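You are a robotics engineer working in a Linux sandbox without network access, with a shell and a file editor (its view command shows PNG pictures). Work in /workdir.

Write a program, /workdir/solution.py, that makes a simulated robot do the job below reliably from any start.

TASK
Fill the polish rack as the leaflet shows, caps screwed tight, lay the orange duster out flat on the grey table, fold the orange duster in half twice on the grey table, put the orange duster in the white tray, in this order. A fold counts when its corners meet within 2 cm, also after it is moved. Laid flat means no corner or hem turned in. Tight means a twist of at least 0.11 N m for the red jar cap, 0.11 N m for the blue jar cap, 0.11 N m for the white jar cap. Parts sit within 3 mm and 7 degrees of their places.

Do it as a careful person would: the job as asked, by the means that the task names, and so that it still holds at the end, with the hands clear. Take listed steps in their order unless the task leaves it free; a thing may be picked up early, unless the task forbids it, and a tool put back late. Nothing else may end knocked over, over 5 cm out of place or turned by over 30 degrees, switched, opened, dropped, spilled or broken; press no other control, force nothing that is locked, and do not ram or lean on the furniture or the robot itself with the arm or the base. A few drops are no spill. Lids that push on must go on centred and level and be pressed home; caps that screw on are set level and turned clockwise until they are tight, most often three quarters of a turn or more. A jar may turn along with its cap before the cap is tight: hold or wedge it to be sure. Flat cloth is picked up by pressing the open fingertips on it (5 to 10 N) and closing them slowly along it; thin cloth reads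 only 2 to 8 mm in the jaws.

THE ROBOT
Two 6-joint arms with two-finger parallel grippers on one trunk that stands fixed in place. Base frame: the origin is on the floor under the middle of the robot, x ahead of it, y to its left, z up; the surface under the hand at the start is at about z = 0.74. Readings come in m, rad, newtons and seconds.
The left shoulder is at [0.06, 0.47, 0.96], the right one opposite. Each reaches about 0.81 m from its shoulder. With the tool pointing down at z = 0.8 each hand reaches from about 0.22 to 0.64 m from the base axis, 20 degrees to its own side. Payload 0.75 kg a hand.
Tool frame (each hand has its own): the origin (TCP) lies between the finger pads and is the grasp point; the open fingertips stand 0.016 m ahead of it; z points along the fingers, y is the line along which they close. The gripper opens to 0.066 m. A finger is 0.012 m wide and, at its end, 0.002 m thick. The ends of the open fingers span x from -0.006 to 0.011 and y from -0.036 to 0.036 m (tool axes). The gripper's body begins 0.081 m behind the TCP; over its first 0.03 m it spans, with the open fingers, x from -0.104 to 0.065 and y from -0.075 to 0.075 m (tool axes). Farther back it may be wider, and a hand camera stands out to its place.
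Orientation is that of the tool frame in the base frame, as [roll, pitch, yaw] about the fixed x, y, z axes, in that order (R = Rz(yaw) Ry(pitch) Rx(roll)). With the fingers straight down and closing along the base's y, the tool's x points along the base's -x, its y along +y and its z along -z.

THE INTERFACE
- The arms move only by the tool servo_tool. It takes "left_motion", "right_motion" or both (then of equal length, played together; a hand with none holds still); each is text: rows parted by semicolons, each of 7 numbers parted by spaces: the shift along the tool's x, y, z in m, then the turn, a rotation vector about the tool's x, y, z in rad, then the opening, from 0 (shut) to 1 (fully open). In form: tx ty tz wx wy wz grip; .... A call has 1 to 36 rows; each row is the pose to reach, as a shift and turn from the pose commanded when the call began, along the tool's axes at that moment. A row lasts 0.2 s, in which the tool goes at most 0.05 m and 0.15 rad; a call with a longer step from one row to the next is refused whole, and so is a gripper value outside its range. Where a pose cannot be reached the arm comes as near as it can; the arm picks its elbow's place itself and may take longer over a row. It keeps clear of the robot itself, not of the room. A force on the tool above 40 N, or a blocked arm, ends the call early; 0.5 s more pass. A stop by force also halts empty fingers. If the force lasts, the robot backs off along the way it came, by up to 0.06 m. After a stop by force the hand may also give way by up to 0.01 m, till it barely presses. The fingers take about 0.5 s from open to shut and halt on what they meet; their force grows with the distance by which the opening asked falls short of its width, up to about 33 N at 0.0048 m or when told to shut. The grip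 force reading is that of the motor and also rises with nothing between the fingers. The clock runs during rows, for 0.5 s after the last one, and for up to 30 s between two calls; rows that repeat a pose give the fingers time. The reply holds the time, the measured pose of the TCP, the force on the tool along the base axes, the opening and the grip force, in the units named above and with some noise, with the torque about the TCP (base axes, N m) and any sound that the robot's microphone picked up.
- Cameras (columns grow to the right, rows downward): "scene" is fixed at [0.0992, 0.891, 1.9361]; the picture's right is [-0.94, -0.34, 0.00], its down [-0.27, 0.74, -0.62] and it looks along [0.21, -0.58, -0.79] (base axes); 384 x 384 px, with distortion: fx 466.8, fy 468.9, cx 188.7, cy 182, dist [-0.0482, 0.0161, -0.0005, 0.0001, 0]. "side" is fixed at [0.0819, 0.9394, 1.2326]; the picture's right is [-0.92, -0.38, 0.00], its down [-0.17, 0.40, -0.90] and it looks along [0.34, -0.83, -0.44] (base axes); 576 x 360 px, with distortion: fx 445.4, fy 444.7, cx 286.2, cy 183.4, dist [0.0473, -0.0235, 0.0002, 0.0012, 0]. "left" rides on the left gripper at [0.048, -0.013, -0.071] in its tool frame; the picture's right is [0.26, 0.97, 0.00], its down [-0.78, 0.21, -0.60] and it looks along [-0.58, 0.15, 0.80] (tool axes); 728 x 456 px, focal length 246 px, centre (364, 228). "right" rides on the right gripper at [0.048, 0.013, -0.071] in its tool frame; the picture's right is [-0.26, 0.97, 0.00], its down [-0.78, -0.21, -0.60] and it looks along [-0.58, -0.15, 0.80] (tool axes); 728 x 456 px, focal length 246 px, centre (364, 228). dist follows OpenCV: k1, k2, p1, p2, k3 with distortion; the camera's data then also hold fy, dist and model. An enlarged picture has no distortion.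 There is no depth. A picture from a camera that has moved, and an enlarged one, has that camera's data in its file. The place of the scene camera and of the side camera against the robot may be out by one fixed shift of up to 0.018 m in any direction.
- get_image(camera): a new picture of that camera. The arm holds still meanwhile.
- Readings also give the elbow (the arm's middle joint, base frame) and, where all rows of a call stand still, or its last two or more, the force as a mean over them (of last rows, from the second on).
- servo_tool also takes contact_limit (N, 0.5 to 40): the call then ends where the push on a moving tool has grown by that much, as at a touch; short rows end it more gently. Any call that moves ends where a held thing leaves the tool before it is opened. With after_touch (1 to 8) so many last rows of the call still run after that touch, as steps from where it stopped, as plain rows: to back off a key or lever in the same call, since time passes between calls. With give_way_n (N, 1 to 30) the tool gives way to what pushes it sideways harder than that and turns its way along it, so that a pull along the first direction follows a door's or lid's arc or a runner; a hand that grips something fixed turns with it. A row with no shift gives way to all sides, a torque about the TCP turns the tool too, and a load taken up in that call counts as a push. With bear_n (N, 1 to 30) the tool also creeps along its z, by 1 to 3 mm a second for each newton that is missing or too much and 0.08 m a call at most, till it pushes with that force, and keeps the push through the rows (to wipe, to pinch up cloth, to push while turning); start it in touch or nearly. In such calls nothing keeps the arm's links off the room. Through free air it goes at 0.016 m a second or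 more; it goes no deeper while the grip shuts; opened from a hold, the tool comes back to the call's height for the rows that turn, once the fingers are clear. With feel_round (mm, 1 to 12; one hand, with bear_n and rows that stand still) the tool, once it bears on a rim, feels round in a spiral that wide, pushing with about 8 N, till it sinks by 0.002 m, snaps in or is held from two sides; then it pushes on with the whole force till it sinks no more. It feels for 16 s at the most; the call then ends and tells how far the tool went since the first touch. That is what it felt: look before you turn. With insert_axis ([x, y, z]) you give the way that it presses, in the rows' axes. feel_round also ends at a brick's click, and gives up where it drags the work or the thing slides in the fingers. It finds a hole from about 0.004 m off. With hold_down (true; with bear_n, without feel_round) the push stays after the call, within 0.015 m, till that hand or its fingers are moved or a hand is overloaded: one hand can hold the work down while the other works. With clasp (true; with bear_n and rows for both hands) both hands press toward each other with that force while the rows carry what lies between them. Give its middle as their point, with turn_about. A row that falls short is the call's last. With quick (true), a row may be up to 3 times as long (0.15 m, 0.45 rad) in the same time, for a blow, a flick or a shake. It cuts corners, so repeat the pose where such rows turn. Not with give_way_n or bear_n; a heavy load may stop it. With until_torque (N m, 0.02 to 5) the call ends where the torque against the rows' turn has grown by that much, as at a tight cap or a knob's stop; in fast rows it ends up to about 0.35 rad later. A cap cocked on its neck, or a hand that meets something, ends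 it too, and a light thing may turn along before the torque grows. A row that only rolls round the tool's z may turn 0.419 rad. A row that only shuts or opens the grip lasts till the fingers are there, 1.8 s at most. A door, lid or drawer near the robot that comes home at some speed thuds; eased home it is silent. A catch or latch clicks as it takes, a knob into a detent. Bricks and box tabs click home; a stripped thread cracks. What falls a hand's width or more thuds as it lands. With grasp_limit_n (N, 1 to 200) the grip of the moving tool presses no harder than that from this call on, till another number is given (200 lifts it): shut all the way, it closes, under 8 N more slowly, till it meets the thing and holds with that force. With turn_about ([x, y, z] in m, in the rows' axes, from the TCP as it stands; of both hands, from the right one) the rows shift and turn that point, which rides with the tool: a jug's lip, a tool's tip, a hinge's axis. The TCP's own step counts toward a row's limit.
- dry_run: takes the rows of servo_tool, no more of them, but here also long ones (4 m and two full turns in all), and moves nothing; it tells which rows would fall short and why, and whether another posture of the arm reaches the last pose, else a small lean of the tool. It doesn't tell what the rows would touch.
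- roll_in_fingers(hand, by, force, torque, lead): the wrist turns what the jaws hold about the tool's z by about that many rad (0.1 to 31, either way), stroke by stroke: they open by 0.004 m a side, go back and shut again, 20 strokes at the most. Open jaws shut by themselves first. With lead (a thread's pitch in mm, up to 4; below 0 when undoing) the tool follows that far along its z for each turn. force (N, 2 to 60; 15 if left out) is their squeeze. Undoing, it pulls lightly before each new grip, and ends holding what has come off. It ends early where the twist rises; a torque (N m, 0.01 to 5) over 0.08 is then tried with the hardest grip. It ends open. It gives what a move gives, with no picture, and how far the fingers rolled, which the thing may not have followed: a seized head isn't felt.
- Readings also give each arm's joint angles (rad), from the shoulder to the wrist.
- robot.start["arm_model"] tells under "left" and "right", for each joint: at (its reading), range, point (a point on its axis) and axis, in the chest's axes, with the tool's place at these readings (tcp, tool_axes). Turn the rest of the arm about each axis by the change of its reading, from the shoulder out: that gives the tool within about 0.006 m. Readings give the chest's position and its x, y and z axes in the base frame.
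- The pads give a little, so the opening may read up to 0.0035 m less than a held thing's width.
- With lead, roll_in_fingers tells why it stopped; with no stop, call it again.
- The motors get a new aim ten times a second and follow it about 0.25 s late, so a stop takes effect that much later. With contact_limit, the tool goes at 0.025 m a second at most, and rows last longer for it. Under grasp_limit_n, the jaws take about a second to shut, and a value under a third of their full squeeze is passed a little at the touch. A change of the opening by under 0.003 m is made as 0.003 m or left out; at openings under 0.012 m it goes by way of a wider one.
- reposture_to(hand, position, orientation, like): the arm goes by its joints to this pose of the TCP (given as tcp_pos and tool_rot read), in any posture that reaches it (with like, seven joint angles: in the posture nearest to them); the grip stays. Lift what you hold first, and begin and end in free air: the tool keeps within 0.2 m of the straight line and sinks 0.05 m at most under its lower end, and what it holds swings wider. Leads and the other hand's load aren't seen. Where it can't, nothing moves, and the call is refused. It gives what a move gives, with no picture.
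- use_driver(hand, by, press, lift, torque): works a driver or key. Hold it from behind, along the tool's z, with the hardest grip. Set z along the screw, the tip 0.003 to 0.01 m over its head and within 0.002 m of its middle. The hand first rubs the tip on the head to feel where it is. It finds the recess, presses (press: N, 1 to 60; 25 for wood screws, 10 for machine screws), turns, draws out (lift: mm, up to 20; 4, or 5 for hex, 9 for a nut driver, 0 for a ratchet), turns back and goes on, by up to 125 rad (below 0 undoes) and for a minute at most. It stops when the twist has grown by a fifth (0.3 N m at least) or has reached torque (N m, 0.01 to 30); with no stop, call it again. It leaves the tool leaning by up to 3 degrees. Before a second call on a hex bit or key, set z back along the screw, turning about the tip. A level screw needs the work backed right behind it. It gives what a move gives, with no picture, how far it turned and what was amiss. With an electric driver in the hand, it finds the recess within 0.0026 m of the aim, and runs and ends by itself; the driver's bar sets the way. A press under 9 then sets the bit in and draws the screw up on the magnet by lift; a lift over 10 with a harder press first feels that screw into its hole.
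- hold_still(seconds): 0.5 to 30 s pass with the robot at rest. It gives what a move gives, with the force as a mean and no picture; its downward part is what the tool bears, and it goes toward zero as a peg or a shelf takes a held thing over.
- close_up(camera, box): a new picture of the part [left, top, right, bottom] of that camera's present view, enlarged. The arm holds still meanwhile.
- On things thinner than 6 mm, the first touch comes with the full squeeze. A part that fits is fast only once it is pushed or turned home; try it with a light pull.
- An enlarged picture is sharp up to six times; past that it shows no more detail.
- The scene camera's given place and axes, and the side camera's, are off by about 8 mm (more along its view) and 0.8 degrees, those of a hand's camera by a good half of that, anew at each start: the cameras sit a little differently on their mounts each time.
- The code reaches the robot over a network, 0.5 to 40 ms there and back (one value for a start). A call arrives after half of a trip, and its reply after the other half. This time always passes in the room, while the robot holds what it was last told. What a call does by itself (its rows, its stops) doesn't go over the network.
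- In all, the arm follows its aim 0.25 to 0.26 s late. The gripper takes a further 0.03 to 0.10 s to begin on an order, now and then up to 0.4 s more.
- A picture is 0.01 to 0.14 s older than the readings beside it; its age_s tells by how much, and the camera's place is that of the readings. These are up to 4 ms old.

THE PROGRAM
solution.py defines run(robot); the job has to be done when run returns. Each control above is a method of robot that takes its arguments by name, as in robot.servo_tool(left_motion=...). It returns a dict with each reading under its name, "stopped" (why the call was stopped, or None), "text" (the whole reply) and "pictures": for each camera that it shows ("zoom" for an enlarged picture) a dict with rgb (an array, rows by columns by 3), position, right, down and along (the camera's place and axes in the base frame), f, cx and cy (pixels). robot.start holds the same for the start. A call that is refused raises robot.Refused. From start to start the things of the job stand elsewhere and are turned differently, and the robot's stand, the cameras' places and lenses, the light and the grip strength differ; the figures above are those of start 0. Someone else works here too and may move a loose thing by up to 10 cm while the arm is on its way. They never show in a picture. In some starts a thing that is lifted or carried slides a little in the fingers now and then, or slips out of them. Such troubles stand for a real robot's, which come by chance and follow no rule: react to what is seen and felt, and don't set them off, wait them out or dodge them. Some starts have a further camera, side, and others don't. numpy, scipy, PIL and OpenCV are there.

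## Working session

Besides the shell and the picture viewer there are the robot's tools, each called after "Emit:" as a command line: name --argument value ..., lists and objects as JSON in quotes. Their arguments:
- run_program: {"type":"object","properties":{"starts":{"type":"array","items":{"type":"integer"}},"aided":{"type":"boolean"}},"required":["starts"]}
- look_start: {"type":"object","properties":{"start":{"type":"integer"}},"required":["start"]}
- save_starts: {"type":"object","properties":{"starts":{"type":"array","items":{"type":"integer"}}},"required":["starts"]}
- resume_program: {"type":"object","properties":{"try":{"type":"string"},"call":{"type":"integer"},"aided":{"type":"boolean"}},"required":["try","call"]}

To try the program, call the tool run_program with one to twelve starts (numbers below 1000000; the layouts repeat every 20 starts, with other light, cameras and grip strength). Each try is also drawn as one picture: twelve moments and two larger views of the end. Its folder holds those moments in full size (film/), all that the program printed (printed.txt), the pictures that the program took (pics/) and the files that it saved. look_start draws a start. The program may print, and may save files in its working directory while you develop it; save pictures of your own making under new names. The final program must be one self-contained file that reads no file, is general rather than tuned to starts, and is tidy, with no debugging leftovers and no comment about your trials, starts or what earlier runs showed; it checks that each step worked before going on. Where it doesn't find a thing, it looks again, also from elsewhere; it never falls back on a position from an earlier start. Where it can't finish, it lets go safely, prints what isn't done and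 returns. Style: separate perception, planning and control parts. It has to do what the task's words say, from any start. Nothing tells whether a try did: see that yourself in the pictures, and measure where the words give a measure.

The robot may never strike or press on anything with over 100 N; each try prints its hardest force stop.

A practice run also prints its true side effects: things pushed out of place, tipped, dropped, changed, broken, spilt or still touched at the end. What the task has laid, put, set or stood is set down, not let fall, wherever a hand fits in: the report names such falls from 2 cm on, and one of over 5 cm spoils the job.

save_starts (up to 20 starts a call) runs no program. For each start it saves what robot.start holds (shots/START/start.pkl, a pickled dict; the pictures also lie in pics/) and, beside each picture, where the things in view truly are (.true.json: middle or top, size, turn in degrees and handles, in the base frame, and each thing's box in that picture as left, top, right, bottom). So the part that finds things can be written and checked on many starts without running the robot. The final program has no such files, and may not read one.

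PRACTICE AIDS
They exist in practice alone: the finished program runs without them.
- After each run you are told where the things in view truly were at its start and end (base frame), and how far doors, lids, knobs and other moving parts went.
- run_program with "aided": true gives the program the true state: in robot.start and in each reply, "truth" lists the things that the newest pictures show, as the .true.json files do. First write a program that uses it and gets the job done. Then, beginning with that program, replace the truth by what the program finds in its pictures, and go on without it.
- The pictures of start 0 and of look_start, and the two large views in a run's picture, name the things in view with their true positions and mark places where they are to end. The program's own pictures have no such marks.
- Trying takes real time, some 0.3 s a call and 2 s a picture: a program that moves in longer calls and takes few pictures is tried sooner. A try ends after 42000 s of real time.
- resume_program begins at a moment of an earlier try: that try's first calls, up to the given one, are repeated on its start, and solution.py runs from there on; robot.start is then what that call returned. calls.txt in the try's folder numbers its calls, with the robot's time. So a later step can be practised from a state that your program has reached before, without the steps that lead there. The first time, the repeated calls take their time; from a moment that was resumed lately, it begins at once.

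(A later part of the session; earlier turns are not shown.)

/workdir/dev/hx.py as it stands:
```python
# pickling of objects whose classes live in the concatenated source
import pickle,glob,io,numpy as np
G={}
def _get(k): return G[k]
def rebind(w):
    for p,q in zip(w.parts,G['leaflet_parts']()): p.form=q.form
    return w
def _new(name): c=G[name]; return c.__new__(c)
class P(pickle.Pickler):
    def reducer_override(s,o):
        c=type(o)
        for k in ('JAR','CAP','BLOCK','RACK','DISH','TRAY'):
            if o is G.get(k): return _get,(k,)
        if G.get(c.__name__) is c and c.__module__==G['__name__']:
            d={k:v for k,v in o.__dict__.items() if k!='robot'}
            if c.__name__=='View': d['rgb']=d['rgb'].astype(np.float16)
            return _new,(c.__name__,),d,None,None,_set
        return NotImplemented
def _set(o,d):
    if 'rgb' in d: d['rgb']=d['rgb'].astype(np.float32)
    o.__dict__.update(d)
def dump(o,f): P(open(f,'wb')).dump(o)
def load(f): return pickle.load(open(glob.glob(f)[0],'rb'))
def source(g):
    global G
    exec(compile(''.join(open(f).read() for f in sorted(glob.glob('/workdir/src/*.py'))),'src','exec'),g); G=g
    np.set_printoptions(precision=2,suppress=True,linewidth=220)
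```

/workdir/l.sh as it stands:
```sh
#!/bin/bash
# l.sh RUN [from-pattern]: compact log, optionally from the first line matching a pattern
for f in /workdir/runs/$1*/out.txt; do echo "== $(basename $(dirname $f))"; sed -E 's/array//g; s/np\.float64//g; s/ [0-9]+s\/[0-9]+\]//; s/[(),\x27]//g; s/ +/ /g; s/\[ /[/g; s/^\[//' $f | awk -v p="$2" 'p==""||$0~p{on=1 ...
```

```bash
cd /workdir && cat src/g_cloth.py src/i_hands.py
```

```text
# ======================================================================================
# Perception: the duster
# ======================================================================================

SIDE = 0.27
THICKNESS = 0.004
STEP = 0.002


def orangeness(colours, white):
    """Above zero for the duster's colour, below it for everything else."""
    red, green, blue = np.moveaxis(colours / white + 0.01, -1, 0)
    return np.minimum(np.log(red / green) - 0.31, np.log(green / blue) - 0.12)


def evenly_spaced(outline):
    """A closed outline, smoothed, running anticlockwise in steps of STEP."""
    if np.cross(outline, np.roll(outline, -1, axis=0))[:, 2].sum() < 0:
        outline = outline[::-1]
    outline = np.mean([np.roll(outline, shift, axis=0) for shift in range(-2, 3)], axis=0)
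    way = np.r_[0, np.cumsum(norm(np.diff(outline, axis=0)))]
    return np.column_stack([np.interp(np.arange(0, way[-1] + STEP / 2, STEP), way, values) for values in outline.T])


class Spread:
    """The duster's outline, as far as all the views agree on it."""

    def __init__(self, views, z=TABLE + THICKNESS):
        self.chart = chart = Chart((0.15, -0.7), (0.85, 0.6), z, 0.0015)
        seen = np.array([view.sees(chart.points, 0.02) for view in views])
        orange = np.array([orangeness(view.colours(chart.points), view.white()) > 0 for view in views]) & seen
        mask = (orange.any(axis=0) & (orange == seen).all(axis=0)).astype(np.uint8)
        mask = cv2.morphologyEx(cv2.morphologyEx(mask, cv2.MORPH_CLOSE, np.ones((3, 3))), cv2.MORPH_OPEN, np.ones((3, 3)))
        contours, _ = cv2.findContours(mask, cv2.RETR_EXTERNAL, cv2.CHAIN_APPROX_NONE)
        contour = max(contours, key=cv2.contourArea, default=np.zeros((1, 1, 2), np.int32))
        self.area = cv2.contourArea(contour) * chart.cell ** 2
        self.outline = evenly_spaced(chart.place(contour[:, 0]))
        self.mask = cv2.drawContours(np.zeros_like(mask), [contour], -1, 1, cv2.FILLED)
        self.centre = chart.points[self.mask > 0].mean(axis=0)
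        blind = cv2.dilate((~seen.any(axis=0)).astype(np.uint8), np.ones((7, 7)))
        self.unseen = self.outline[pixels(blind, chart.cells(self.outline) + 0.5) > 0]

    def at(self, index):
        return self.outline[np.asarray(index) % len(self.outline)]

    def covers(self, point):
        """Whether a point lies well inside the outline."""
        return pixels(self.mask, self.chart.cells([point]) + 0.5)[0] > 0 and norm((self.outline - point)[:, :2]).min() > 0.016

    def angles(self, reach):
        """The outline's inner angle at each of its points, measured over `reach` steps to either side."""
        ahead, behind = (np.roll(self.outline, shift, axis=0) - self.outline for shift in (-reach, reach))
        return (bearing(behind.T) - bearing(ahead.T)) % (2 * np.pi)

    def tips(self):
        """The outline's sharp points: their indices, and how much each looks like a corner of the duster."""
        near, middle, far = (self.angles(reach) for reach in (8, 14, 20))
        sharpness = near + middle
        sharpest = np.min([np.roll(sharpness, shift) for shift in range(-10, 11)], axis=0)
        found = np.flatnonzero((sharpness == sharpest) & (middle < 2.3))
        misfit = ((near - 1.75) / 0.5) ** 2 + ((middle - 1.65) / 0.45) ** 2 + ((far - 1.6) / 0.5) ** 2
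        return found, np.exp(-misfit[found] / 2)

    def inward(self, index):
        return unit(np.cross(Z, self.at(index + 5) - self.at(index - 5)))

    def axis(self, direction):
        """The way along a side of a squarish outline that is nearest to a direction."""
        angle = np.radians(cv2.minAreaRect(self.outline[:, :2].astype(np.float32))[2])
        return heading(bearing(direction) + wrap(angle - bearing(direction), np.pi / 2))

    def corners(self):
        """The far left, far right, near left and near right corners of a squarish outline."""
        ahead = self.axis(X)
        return self.outline[[np.argmax(self.outline @ (a * ahead + b * np.cross(Z, ahead))) for a in (1, -1) for b in (1, -1)]]

    def edge(self, point, inward):
        """Where the outline crosses the line through a point near it."""
        offsets = (self.outline - point) * [1, 1, 0]
        near = (norm(np.cross(offsets, inward)) < 0.006) & (norm(offsets) < 0.04)
        if not near.any():
            raise Setback("the duster's edge is not where it should be")
        return self.outline[near].mean(axis=0)

    def is_rectangle(self, depth, width, tolerance):
        far_left, far_right, near_left, near_right = self.corners()
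        spans = [far_left - near_left, far_right - near_right, far_left - far_right, near_left - near_right,
                 far_left - near_right, far_right - near_left]
        wanted = np.repeat([depth, width, np.hypot(depth, width)], 2)
        return not len(self.unseen) and np.all(np.abs(norm(spans) - wanted) < tolerance) and self.area > 0.94 * depth * width

    def left_end(self, expected):
        """The far left corner of the duster folded once, and the way its far hem runs into it; None if it does not show."""
        index = np.argmax(self.outline @ (X + Y) - 9 * (norm((self.outline - expected)[:, :2]) > 0.06))
        far_hem, left_hem = self.at(index - np.arange(8, 40)), self.at(index + np.arange(8, 50))
        onward, nearward = unit(far_hem[:8].mean(axis=0) - far_hem[-8:].mean(axis=0)), unit(left_hem[-8:].mean(axis=0) - left_hem[:8].mean(axis=0))
        if (norm((self.at(index) - expected)[:2]) > 0.06 or abs(onward @ nearward) > 0.25
                or norm(self.unseen - self.at(index)).min(initial=1) < 0.06):
            return None
        onward = unit(0.4 * onward + 0.6 * np.cross(nearward, Z))
        far = np.cross(onward, Z)
        return np.median(left_hem[:20] @ onward) * onward + np.median(far_hem[:15] @ far) * far + self.outline[0, 2] * Z, onward

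    def handle(self, index, corner):
        """Where the inner fingertip lands for a pinch at a corner or a hem, the way inward, and its leeway."""
        inward = unit(unit(self.at(index + 12) - self.at(index)) + unit(self.at(index - 12) - self.at(index))) if corner else self.inward(index)
        return at_height(self.at(index) + (0.031 if corner else 0.024) * inward, TABLE), inward, 0.95 if corner else 0.6

    def handle_pairs(self):
        """Pairs of places that may lie on one hem, the likeliest first.

        Each comes with its merit and with how far apart the hands may draw it. The first place is a corner.
        """
        (indices, likeness), found = self.tips(), []
        likeness = 0.1 + 0.9 * likeness
        for a, b in itertools.combinations(range(len(indices)), 2):
            chord, steps = norm(self.at(indices[a]) - self.at(indices[b])), indices[b] - indices[a]
            way = STEP * min(steps, len(self.outline) - steps)
            merit = likeness[a] * likeness[b] * (0.6 + 0.4 * np.exp(-((way - SIDE) / 0.03) ** 2)) * np.interp(chord, [0.1, 0.15, 0.28, 0.3], [0, 1, 1, 0.1])
            if merit > 0:
                found.append((merit, [self.handle(indices[k], True) for k in (a, b)], 0.22 if merit > 0.2 else chord - 0.02))
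        for k, sense in itertools.product(range(len(indices)), (1, -1)):
            for steps in range(20, 132, 2):
                stretch = self.at(indices[k] + sense * np.arange(steps + 1)) - self.at(indices[k])
                if norm(np.cross(stretch, unit(stretch[-1]))).max() > 0.008:
                    break
            if steps * STEP > 0.14:
                handles = [self.handle(indices[k], True), self.handle(indices[k] + sense * (steps - 14), False)]
                found.append((0.5 * likeness[k] * steps * STEP / SIDE, handles, 0))
        return sorted(found, key=lambda pair: -pair[0])


# The hand as boxes in the tool's frame: the rail, the camera, the bracket, the wrist, the fingers' roots and their ends.
HAND = np.array([[[-40, -78, -125], [40, 78, -81]], [[30, -30, -110], [66, 30, -65]], [[-112, -35, -180], [-30, 35, -95]],
                 [[-45, -45, -260], [45, 45, -125]], [[-16, -55, -81], [16, 55, -30]], [[-8, -35, -30], [8, 35, 16]]]) / 1000
HAND_SKIN = np.array([low + (high - low) * [a, b, c] for low, high in HAND for a in np.linspace(0, 1, 4)
                      for b in np.linspace(0, 1, 4) for c in (0, 0.5, 1) if {0, 1} & {a, b}])
LEANS = np.array(sorted(([a, b, 0] for a in np.arange(-15, 16) * 0.08 for b in np.arange(-15, 16) * 0.08), key=norm))
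UPRIGHT = np.zeros(3)
PINCH_WIDTH = 0.042
STAND = (pose(), (0.35, 1.3, 0.855))


def tip_of(frame):
    return apply(frame, FINGERTIP * Z)


def yaw_of(frame):
    return bearing(-turning(frame[:3, 2], -Z) @ frame[:3, 0])


def lean_of(frame):
    """A level vector that points the way the fingers lean and is as long as the lean's angle."""
    return unit(frame[:3, 2] * [1, 1, 0]) * angle_between(frame[:3, 2], -Z)


def at_tip(tip, yaw, lean):
    turn = downward(yaw, norm(lean), bearing(lean))
    return pose(turn, tip - FINGERTIP * turn[:, 2])


def hand_gap(a, b):
    """The least distance between two hands."""
    points = np.vstack([apply(inv(a) @ b, HAND_SKIN), apply(inv(b) @ a, HAND_SKIN)])[:, None]
    return norm(np.maximum(np.maximum(HAND[:, 0] - points, points - HAND[:, 1]), 0)).min()


def usable(arm, frame, boxes):
    """Whether a pose is in reach, with the wrist well bent and the hand clear of the robot's stand, the table and the boxes."""
    if not (arm.reaches(frame, 0.08) and arm.solve(frame)[4] > 0.3):
        return False
    body = apply(frame, HAND_SKIN[HAND_SKIN[:, 2] < -0.02])
    return body[:, 2].min() > TABLE + 0.004 and clearance(body, [STAND, *boxes]) > 0.008


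def stances(arm, tip, yaw, lean, boxes, count=40):
    """The usable poses with the fingertips at a point that lean most nearly as wished, each with a cost."""
    frames = ((extra @ extra, at_tip(tip, yaw, lean + extra)) for extra in LEANS if norm(lean + extra) < 1.2)
    found = list(itertools.islice((option for option in frames if usable(arm, option[1], boxes)), count))
    if not found:
        raise Setback(f"the {arm.side} hand cannot reach {np.round(tip, 2)}")
    return found


def pinch_stances(arm, inner, inward, slack, width, boxes, turn=0.0, tilts=(0.0,)):
    """Poses with one fingertip at `inner` and the other outward of it, give or take `slack`, each with a cost.

    The wrist keeps room for a later `turn`. A tilt makes the fingers point that much inward.
    """
    found = []
    for stray, half in itertools.product(np.unique(np.linspace(-slack, slack, 9)), (-np.pi / 2, np.pi / 2)):
        closing = heading(bearing(inward) + stray)
        tip, yaw = inner - width / 2 * closing, bearing(closing) + half
        roll = wrap(yaw - arm.bearing_to(tip))
        if clearance([inner, inner - width * closing], boxes) < 0.014:
            continue
        for lean, tilt in itertools.product(np.arange(-0.6, 0.95, 0.1), tilts) if max(abs(roll), abs(roll + turn)) < 2.4 else []:
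            frame = at_tip(tip, yaw, lean * heading(yaw) + tilt * closing)
            if usable(arm, frame, boxes) and arm.reaches(shifted(frame, 0.06 * Z)):
                found.append((0.6 * stray ** 2 + 0.5 * lean ** 2 + 2 * abs(tilt - tilts[0]) + 0.05 * (abs(roll) + abs(roll + turn)), frame))
    if not found:
        raise Setback(f"the {arm.side} hand cannot pinch at {np.round(inner, 2)}")
    return found


def within_reach(arm, point):
    """The point, or else the nearest one that the arm can hold its fingertips at."""
    outward = (point - arm.shoulder) * [1, 1, 0]
    return point - unit(outward) * max(0, norm(outward) - np.interp(point[2], [TABLE, TABLE + 0.2, TABLE + 0.4], [0.67, 0.75, 0.71]))


def cheapest(options):
    """From each arm's (cost, pose) options, the cheapest choice in which the hands keep apart; also gives its cost."""
    for choice in sorted(itertools.product(*options.values()), key=lambda choice: sum(cost for cost, _ in choice)):
        frames = [frame for _, frame in choice]
        if len(frames) == 1 or hand_gap(*frames) > 0.04:
            return dict(zip(options, frames)), sum(cost for cost, _ in choice)
    raise Setback("the hands would be in each other's way")


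def plan_hem_pinch(arms, spread, boxes):
    """Chooses two places on the crumpled duster for the hands, if there are any.

    Returns the hands' poses, how far apart to draw them, and how far left of the hem's middle they then are.
    """
    best = (0,)
    for merit, handles, length in spread.handle_pairs()[:8]:
        for sense in (1, -1):
            span = sense * (handles[0][0] - handles[1][0])
            turn = wrap(np.pi / 2 - bearing(span))
            if abs(turn) > 1.8 or merit < best[0]:
                continue
            try:
                frames, cost = cheapest({arm: pinch_stances(arm, *handle, PINCH_WIDTH, boxes, turn, (0, 0.15))
                                         for arm, handle in zip(arms, handles[::sense])})
            except Setback:
                continue
            offset = 0 if length else sense * max(0, 0.225 - norm(span)) / 2
            best = max(best, (merit * np.exp(-0.2 * cost - 0.05 * abs(turn)), frames, length, offset), key=lambda plan: plan[0])
    return best[1:]
```

```bash
cd /workdir; for s in 520 521 522 523 524 526 529 531 533 535 538 539; do echo "== $s: lays $(./l.sh 100_start$s make_room | grep -c 'survey spread')"; ./l.sh 100_start$s make_room | grep -E 'DONE|FAIL|survey f1|survey f2|survey tow|Stopping|EXC|far_left' | cut -c1-150; done
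```

```text
== 520: lays 25
525 FAIL f1 the left hand has no good hold of the duster
627 FAIL f1 a move with the duster was cut short
795 survey f1 a0.431 [118 125 265 232 284 268] L [-78 -32 33] R [2 20 9]
795 FAIL f1 the first fold is not true
972 survey f1 a0.332 [54 50 231 237 241 238] L [-112 -9 9] R [30 21 4]
972 FAIL f1 the first fold is not true
== 521: lays 40
576 survey f1 a0.379 [68 116 243 236 254 257] L [-144 -36 2] R [-45 27 26]
576 FAIL f1 the first fold is not true
852 FAIL f1 the left hand cannot reach [0.3 0.1 0.8]
== 522: lays 43
511 FAIL f1 the left hand has no good hold of the duster
759 FAIL f1 the right hand cannot reach [0.3 -0.1 0.8]
== 523: lays 43
549 FAIL f1 the right hand cannot reach [0.3 -0.1 0.8]
1327 PRINT Stopping as the duster would not lie flat.
== 524: lays 54
695 survey f1 a0.514 [124 133 274 265 303 294] L [-8 19 8] R [13 19 9]
704 far_left_corner [50 -19] 84 6.9
712 survey f2 a0.270 [133 130 138 130 188 188] out [22 18 15] side [-9 0 -14] z [2 13 18] MAX 24
758 survey tow a0.265 [141 119 126 137 184 185] out [21 18 15] side [-19 -8 -23] z [2 12 19] MAX 29
760 DONE out [21 18 15] side [-19 -8 -23] z [2 12 19] MAX 29
1069 FAIL f1 the left hand cannot pinch at [0.5 -0. 0.7]
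1102 survey f1 a0.515 [115 123 292 265 303 301] L [24 -25 0] R [9 27 3]
1102 FAIL f1 the first fold is not true
1297 survey f1 a0.515 [120 122 286 268 305 299] L [-12 19 2] R [10 22 4]
1297 FAIL f1 the first fold is not true
== 526: lays 41
627 survey f1 a0.521 [123 122 286 270 305 302] L [-4 19 6] R [11 14 4]
627 FAIL f1 the first fold is not true
1145 survey f1 a0.321 [39 117 264 216 231 267] L [40 24 15] R [-12 5 35]
1145 FAIL f1 the first fold is not true
== 529: lays 35
599 survey f1 a0.515 [115 118 289 272 302 305] L [16 -22 1] R [13 21 1]
599 FAIL f1 the first fold is not true
854 survey f1 a0.519 [118 120 290 268 303 303] L [-14 24 3] R [12 21 7]
854 FAIL f1 the first fold is not true
== 531: lays 30
733 survey f1 a0.530 [145 122 268 267 291 306] L [36 -30 4] R [7 28 3]
744 far_left_corner Setback the left end of the duster is not where it was
744 FAIL f2 the left end of the duster is not where it was
868 FAIL f1 the left hand has no good hold of the duster
1031 survey f1 a0.504 [130 131 269 259 297 292] L [-3 7 5] R [-8 -5 0]
1040 far_left_corner [21 -20] 84 5.8
1048 survey f2 a0.264 [132 132 140 129 186 191] out [7 -4 9] side [-1 -8 -2] z [5 19 13] MAX 15
1098 survey tow a0.263 [132 115 128 143 186 179] out [9 -5 12] side [-14 -15 -16] z [1 16 10] MAX 21
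1100 DONE out [9 -5 12] side [-14 -15 -16] z [1 16 10] MAX 21
== 533: lays 28
700 survey f1 a0.512 [130 131 275 261 303 293] L [-5 10 13] R [8 9 5]
709 far_left_corner [19 -17] 88 7.4
717 survey f2 a0.264 [134 135 141 126 188 190] out [10 14 4] side [-2 -3 -10] z [9 15 23] MAX 14
773 survey tow a0.339 [131 81 214 154 239 177] out [30 47 41] side [-34 -107 -123] z [8 -18 -16] MAX 130
775 FAIL tow the folded duster is not square
928 survey f1 a0.506 [116 131 271 266 299 292] L [-14 16 1] R [9 15 6]
937 far_left_corner [24 -6] 95 6.3
945 survey f2 a0.264 [130 135 139 131 188 190] out [17 17 12] side [-12 -2 -7] z [2 11 21] MAX 21
979 survey tow a0.281 [145 127 134 135 196 186] out [24 26 19] side [-31 -21 -22] z [-2 6 16] MAX 39
981 DONE out [24 26 19] side [-31 -21 -22] z [-2 6 16] MAX 39
== 535: lays 23
524 FAIL f1 the left hand cannot pinch at [0.5 -0. 0.7]
537 FAIL f1 the left hand cannot pinch at [0.5 -0. 0.7]
546 FAIL f1 the left hand cannot pinch at [0.5 -0. 0.7]
561 FAIL f1 the left hand cannot pinch at [0.5 -0. 0.7]
573 FAIL f1 the left hand cannot pinch at [0.5 -0. 0.7]
581 FAIL f1 the left hand cannot pinch at [0.5 -0. 0.7]
590 FAIL f1 the left hand cannot pinch at [0.5 -0. 0.7]
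599 FAIL f1 the left hand cannot pinch at [0.5 -0. 0.7]
608 FAIL f1 the left hand cannot pinch at [0.5 -0. 0.7]
617 FAIL f1 the left hand cannot pinch at [0.5 -0. 0.7]
629 FAIL f1 the left hand cannot pinch at [0.5 -0. 0.7]
637 FAIL f1 the left hand cannot pinch at [0.5 -0. 0.7]
655 FAIL f1 the left hand cannot pinch at [0.5 -0. 0.7]
669 FAIL f1 the left hand cannot pinch at [0.5 -0. 0.7]
678 FAIL f1 the left hand cannot pinch at [0.5 -0. 0.7]
693 FAIL f1 the left hand cannot pinch at [0.5 -0. 0.7]
708 FAIL f1 the left hand cannot pinch at [0.5 -0. 0.7]
723 FAIL f1 the left hand cannot pinch at [0.5 -0. 0.7]
735 FAIL f1 the left hand cannot pinch at [0.5 -0. 0.7]
743 FAIL f1 the left hand cannot pinch at [0.5 -0. 0.7]
== 538: lays 35
813 survey f1 a0.407 [147 125 172 237 210 274] L [22 -25 30] R [4 29 5]
813 FAIL f1 the first fold is not true
927 survey f1 a0.514 [137 131 265 269 301 297] L [17 12 5] R [-12 -10 0]
938 far_left_corner [37 -13] 86 6.0
946 survey f2 a0.274 [135 134 131 138 188 192] out [10 -27 -6] side [18 -7 15] z [4 27 14] MAX 44
992 survey tow a0.288 [135 143 133 132 192 193] out [12 -19 -2] side [4 -23 1] z [9 23 17] MAX 41
994 DONE out [12 -19 -2] side [4 -23 1] z [9 23 17] MAX 41
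== 539: lays 23
1009 survey f1 a0.507 [128 116 267 275 296 298] L [-169 -89 0] R [16 34 1]
1019 far_left_corner [19 -20] 86 5.4
1027 survey f2 a0.273 [143 179 116 91 190 191] out [-54 -17 -13] side [-188 8 -7] z [1 8 23] MAX 200
1029 FAIL f2 the folded duster is not square
```

```bash
cd /workdir && cat dev/sh.py; ./l.sh 100_start523 make_room | grep -vE 'PRINT Trying' | sed -E 's/survey spread//; s/call servo_tool \{\} stopped//' | cut -c1-70 | paste - - | head -60; python dev/sh.py 100_start523 8 200
```

```text
# sh.py RUN cols height [from] [to] [kinds]: montage of v/*.png (+ views if 'v' in kinds)
import sys,glob,os; sys.path.insert(0,'/workdir/dev')
import hx; hx.source(globals())
run,cols,H=sys.argv[1],int(sys.argv[2]),int(sys.argv[3]); a=int(sys.argv[4]) if len(sys.argv)>4 else 0; b=int(sys.argv[5]) if len(sys.argv)>5 else 1e9; kinds=sys.argv[6] if len(sys.argv)>6 else 'pc'
ims=[]
for f in sorted(glob.glob('/workdir/runs/%s*/v/*'%run)):
    n=os.path.basename(f); k='v' if n.endswith('pkl') else 's' if n.endswith('spr') else 'p' if n[4]=='.' else n[4]
    if not a<=int(n[:4])<=b or k not in kinds: continue
    im=hx.load(f).rgb[...,::-1].astype(np.uint8) if k=='v' else cv2.imread(f)
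    im=cv2.resize(im,None,fx=H/im.shape[0],fy=H/im.shape[0],interpolation=cv2.INTER_AREA)[:H].copy()
    cv2.putText(im,f.split('/')[3].split('start')[1]+':'+n[:-4].lstrip('0'),(2,12),0,.45,(0,255,255)); ims.append(im)
rows=[np.hstack(ims[i:i+cols]) for i in range(0,len(ims),cols)]; W=max(r.shape[1] for r in rows)
cv2.imwrite('/workdir/view/m.png',np.vstack([np.pad(r,((0,0),(0,W-r.shape[1]),(0,0))) for r in rows])); print(len(ims),W,H*len(rows))
== 100_start523	388 make_room [289 148] front [330 -52] dish [428.7 -377.8] y-2 tray [
404  a0.361 [107 196 179 133] z [0 0 4 10]	410 pinch [7.1 2.9]
439  a0.539 [220 241 111 200] z [0 0 0 5]	447 pinch [2.7 5.2]
483  a0.697 [216 158 267 265] z [2 0 16 8]	490 pinch [5.6 5.5]
501  a1.020 [272 270 269 264] z [2 0 0 0]	507 pinch [4.1 4.6]
549 FAIL f1 the right hand cannot reach [0.3 -0.1 0.8]	573  a0.181 [91 80 144 203] z [5 12 5 12]
579 pinch Setback the left hand has no good hold of the duster	589  a0.186 [92 78 144 168] z [5 12 5 12]
594 pinch Setback the left hand has no good hold of the duster	602  a0.232 [91 116 161 155] z [4 15 4 11]
610 pinch [4.3]	620  a0.237 [216 170 194 60] z [0 1 2 1]
634 pinch Setback the left hand has no good hold of the duster	643  a0.268 [236 236 85 38] z [0 1 2 1]
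654 pinch Setback the right hand has no good hold of the duster	657  a0.510 [409 354 20 185] z [0 1 2 1]
663 pinch Setback the left hand has no good hold of the duster	669  a0.263 [215 179 171 61] z [0 1 1 1]
683 pinch Setback the left hand has no good hold of the duster	689  a0.158 [177 156 59 37] z [0 1 1 1]
703 pinch Setback the left hand has no good hold of the duster	708  a0.257 [189 135 167 70] z [0 1 1 1]
713 pinch Setback the left hand has no good hold of the duster	719  a0.262 [226 177 168 60] z [0 1 1 1]
731 pinch Setback the left hand has no good hold of the duster	737  a0.218 [198 144 164 63] z [0 1 1 1]
749 pinch Setback the left hand has no good hold of the duster	763  a0.282 [259 137 76 186] z [0 1 1 1]
776 pinch Setback the left hand has no good hold of the duster	786  a0.378 [254 170 108 174] z [0 1 1 1]
797 pinch Setback the right hand has no good hold of the duster	802  a0.165 [75 126 144 127] z [0 1 1 1]
816 pinch Setback the left hand has no good hold of the duster	825  a0.282 [225 194 148 60] z [0 1 1 1]
836 pinch Setback the left hand has no good hold of the duster	845  a0.296 [226 206 146 59] z [0 1 1 1]
857 pinch Setback the left hand has no good hold of the duster	866  a0.301 [226 203 146 60] z [0 1 1 1]
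873 pinch [1.8]	874  in row 4 left hand: the held thing left the tool; the commanded p
881  a0.296 [220 196 149 60] z [0 1 1 1]	889 pinch [3.1]
900  a0.160 [174 130 26 120] z [0 0 1 0]	914 pinch Setback the left hand has no good hold of the duster
922  a0.140 [171 144 10 99] z [0 0 1 0]	929 pinch Setback the left hand cannot reach [0.5 0.1 1. ]
936  a0.153 [173 87 68 121] z [0 0 1 0]	944 pinch Setback the right hand has no good hold of the duster
954  a0.128 [112 145 66 85] z [0 0 1 0]	964 pinch Setback the right hand has no good hold of the duster
969  a0.208 [164 131 83 117] z [0 0 1 0]	986  a0.128 [99 149 67 60] z [0 0 1 0]
995 pinch Setback the right hand has no good hold of the duster	1006  a0.155 [213 217 2 61] z [0 0 1 0]
1016 pinch Setback the right hand has no good hold of the duster	1029 survey Setback the duster was not found
1045  a0.127 [96 147 64 72] z [0 0 1 0]	1055 pinch Setback the right hand has no good hold of the duster
1065  a0.198 [220 176 15 136] z [0 0 1 0]	1078 pinch Setback the left hand has no good hold of the duster
1097  a0.120 [100 151 68 48] z [0 0 1 0]	1106 pinch Setback the right hand has no good hold of the duster
1116  a0.121 [96 146 71 76] z [0 0 1 0]	1127 pinch Setback the right hand has no good hold of the duster
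1137  a0.178 [214 160 26 126] z [0 0 1 0]	1150 pinch Setback the left hand has no good hold of the duster
1159  a0.153 [175 134 20 120] z [0 0 1 0]	1173 pinch Setback the left hand has no good hold of the duster
1180  a0.129 [102 155 74 74] z [0 0 1 0]	1189 pinch Setback the right hand has no good hold of the duster
1194  a0.285 [187 256 72 88] z [0 0 1 0]	1205 pinch Setback the right hand has no good hold of the duster
1214  a0.150 [148 146 28 108] z [0 0 2 0]	1227 pinch Setback the left hand has no good hold of the duster
1237  a0.135 [111 146 70 94] z [0 0 2 0]	1247 pinch Setback the right hand has no good hold of the duster
1262  a0.106 [74 130 70 81] z [0 0 2 0]	1275 pinch Setback the right hand has no good hold of the duster
1280  a0.157 [159 108 139 62] z [0 0 2 0]	1293 pinch Setback the left hand has no good hold of the duster
1300  a0.134 [137 177 78 20] z [0 0 2 0]	1310 pinch Setback the right hand has no good hold of the duster
1315  a0.437 [201 328 116 143] z [0 0 2 0]	1322 pinch Setback the right hand has no good hold of the duster
1327 PRINT Stopping as the duster would not lie flat.	1329 PRINT Not done: the duster is not folded and put away.
43 1600 1200
```

View /workdir/view/m.png

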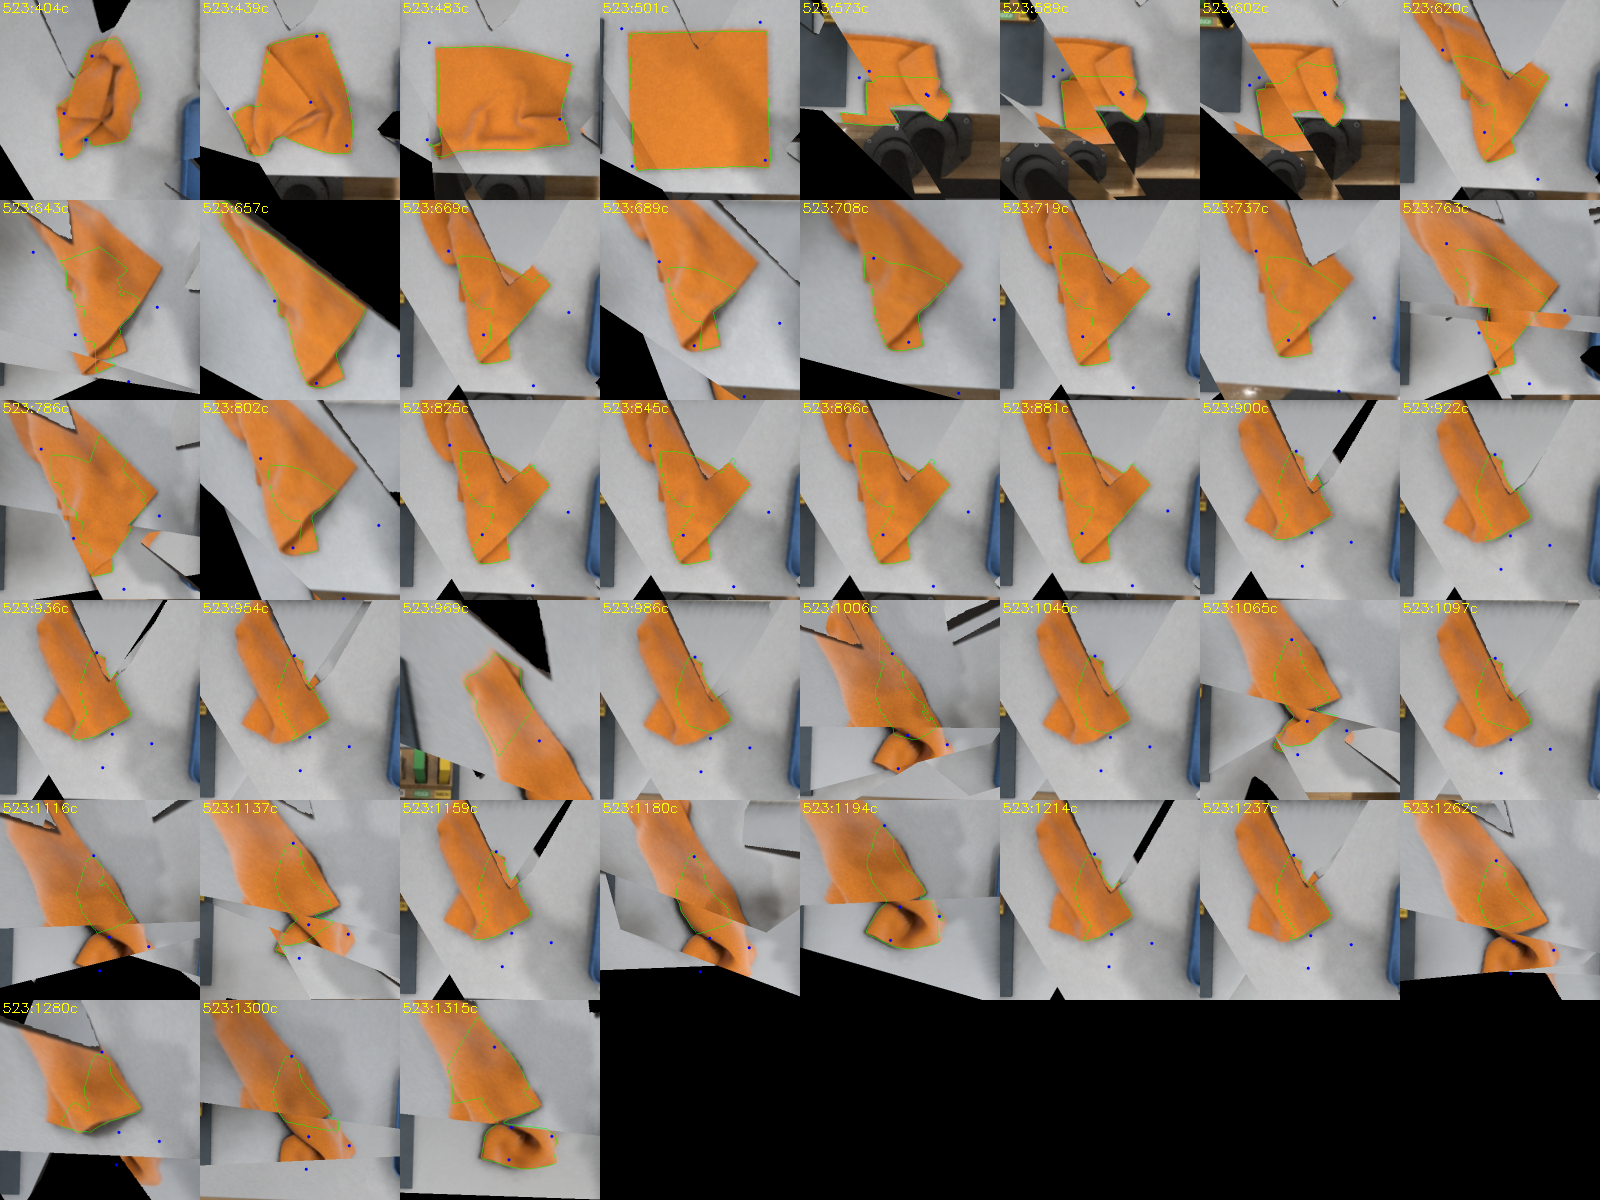

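```bash
cd /workdir && ./l.sh 100_start522 make_room | grep -vE 'PRINT Trying' | sed -E 's/survey spread//; s/call servo_tool \{\} stopped//; s/pinch Setback the/X/; s/ hand has no good hold of the duster//; s/; the comm.*//' | cut -c1-64 | paste - - - | head -60; python dev/sh.py 100_start522 9 180
```

```text
== 100_start522	404 make_room [306 164] front [336 -36] dish [449.2 -367.6] y8 t	418  a0.392 [45 89 283 279] z [0 0 0 1]
426 pinch [2.3 4.0]	453  a0.600 [270 283 170 134] z [0 0 1 7]	458 pinch [6.5 2.7]
487  a0.748 [134 267 271 248] z [1 8 20 1]	492 pinch [6.3 6.9]	503  a1.031 [272 270 269 268] z [8 0 0 1]
510 pinch [2.7 4.2]	511  in row 4 left hand: the held thing left the tool	511 FAIL f1 the left
522  a0.921 [262 213 268 268] z [9 0 0 1]	527 pinch [3.2]	536  a0.487 [148 233 158 152] z [-1 0 2 2]
541 pinch [8.2 3.6]	568  a0.421 [57 225 229 270] z [0 0 40 4]	576 pinch [3.8 2.7]
588  a0.761 [239 265 186 187] z [5 4 8 0]	593 pinch [3.8 3.6]	623  a0.899 [276 229 268 245] z [4 4 0 0]
628 pinch [2.5 3.8]	658  a0.638 [197 247 186 262] z [0 0 10 0]	665 pinch [3.8 3.2]
682  in row 9 right hand: the held thing left the tool	693  a0.974 [236 267 270 270] z [0 2 0 7]	701 pinch [3.8 4.0]
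732  a0.986 [268 264 271 249] z [0 0 0 5]	738 pinch [6.9 3.4]	749  a1.009 [268 269 270 261] z [0 0 0 4]
756 pinch [5.7 3.8]	759 FAIL f1 the right hand cannot reach [0.3 -0.1 0.8]	771  a0.516 [130 136 273 264] z [4 7 4 0]
776 pinch [4.4]	785  a0.382 [188 186 124 130] z [0 1 0 4]	791 pinch [8.6 3.2]
819  a0.507 [106 209 208 247] z [0 0 44 0]	826 pinch [7.6 4.2]	836  a0.576 [131 224 226 241] z [0 0 12 0]
843 pinch [3.6 7.6]	854  a0.609 [122 226 234 264] z [0 0 5 0]	860 X right
867  a0.632 [131 225 230 273] z [0 0 0 0]	872 pinch [3.2]	873  in row 4 right hand: the held thing left the tool
879  a0.631 [131 222 236 270] z [0 0 0 0]	886 X right	892  a0.630 [133 223 235 272] z [0 0 0 0]
897 X right	903  a0.623 [133 226 232 270] z [0 0 0 0]	909 pinch [1.7]
915  a0.634 [134 227 232 270] z [0 0 0 0]	922 X right	928  a0.621 [133 223 232 269] z [0 0 0 0]
933 pinch [1.5]	934  in row 4 right hand: the held thing left the tool	939  a0.635 [131 227 236 269] z [0 0 0 0]
946 X right	952  a0.629 [133 229 234 268] z [0 0 0 0]	958 X right
964  a0.626 [133 229 231 269] z [0 0 0 0]	972 X right	978  a0.625 [132 230 230 269] z [0 0 0 0]
985 X right	991  a0.628 [131 234 232 268] z [0 0 0 0]	997 X right
1003  a0.624 [133 233 230 269] z [0 0 0 0]	1008 X right	1014  a0.628 [134 233 234 269] z [0 0 0 0]
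1019 X right	1025  a0.632 [134 235 236 267] z [0 0 0 0]	1031 X right
1037  a0.626 [135 233 236 263] z [0 0 1 0]	1042 X right	1048  a0.631 [134 237 237 264] z [0 0 1 0]
1056 pinch [2.9]	1057  in row 4 right hand: the held thing left the tool	1063  a0.629 [134 237 234 259] z [0 0 1 0]
1070 X right	1076  a0.623 [134 237 234 259] z [0 0 1 0]	1081 X right
1087  a0.621 [132 235 234 262] z [0 0 2 0]	1093 X right	1099  a0.618 [130 227 236 265] z [0 0 2 0]
1104 pinch [1.3]	1110  a0.635 [130 234 235 266] z [0 0 2 0]	1116 pinch [1.5]
1117  in row 4 right hand: the held thing left the tool	1122  a0.624 [128 231 235 261] z [0 0 0 0]	1127 X right
1133  a0.627 [130 231 236 264] z [0 0 0 0]	1138 pinch [7.3]	1148  a0.336 [212 193 85 143] z [3 3 0 6]
1154 pinch [7.8 4.0]	1164  a0.565 [60 218 244 346] z [0 0 0 12]	1171 pinch [4.8 5.3]
1173 cap		
43 1620 900
```

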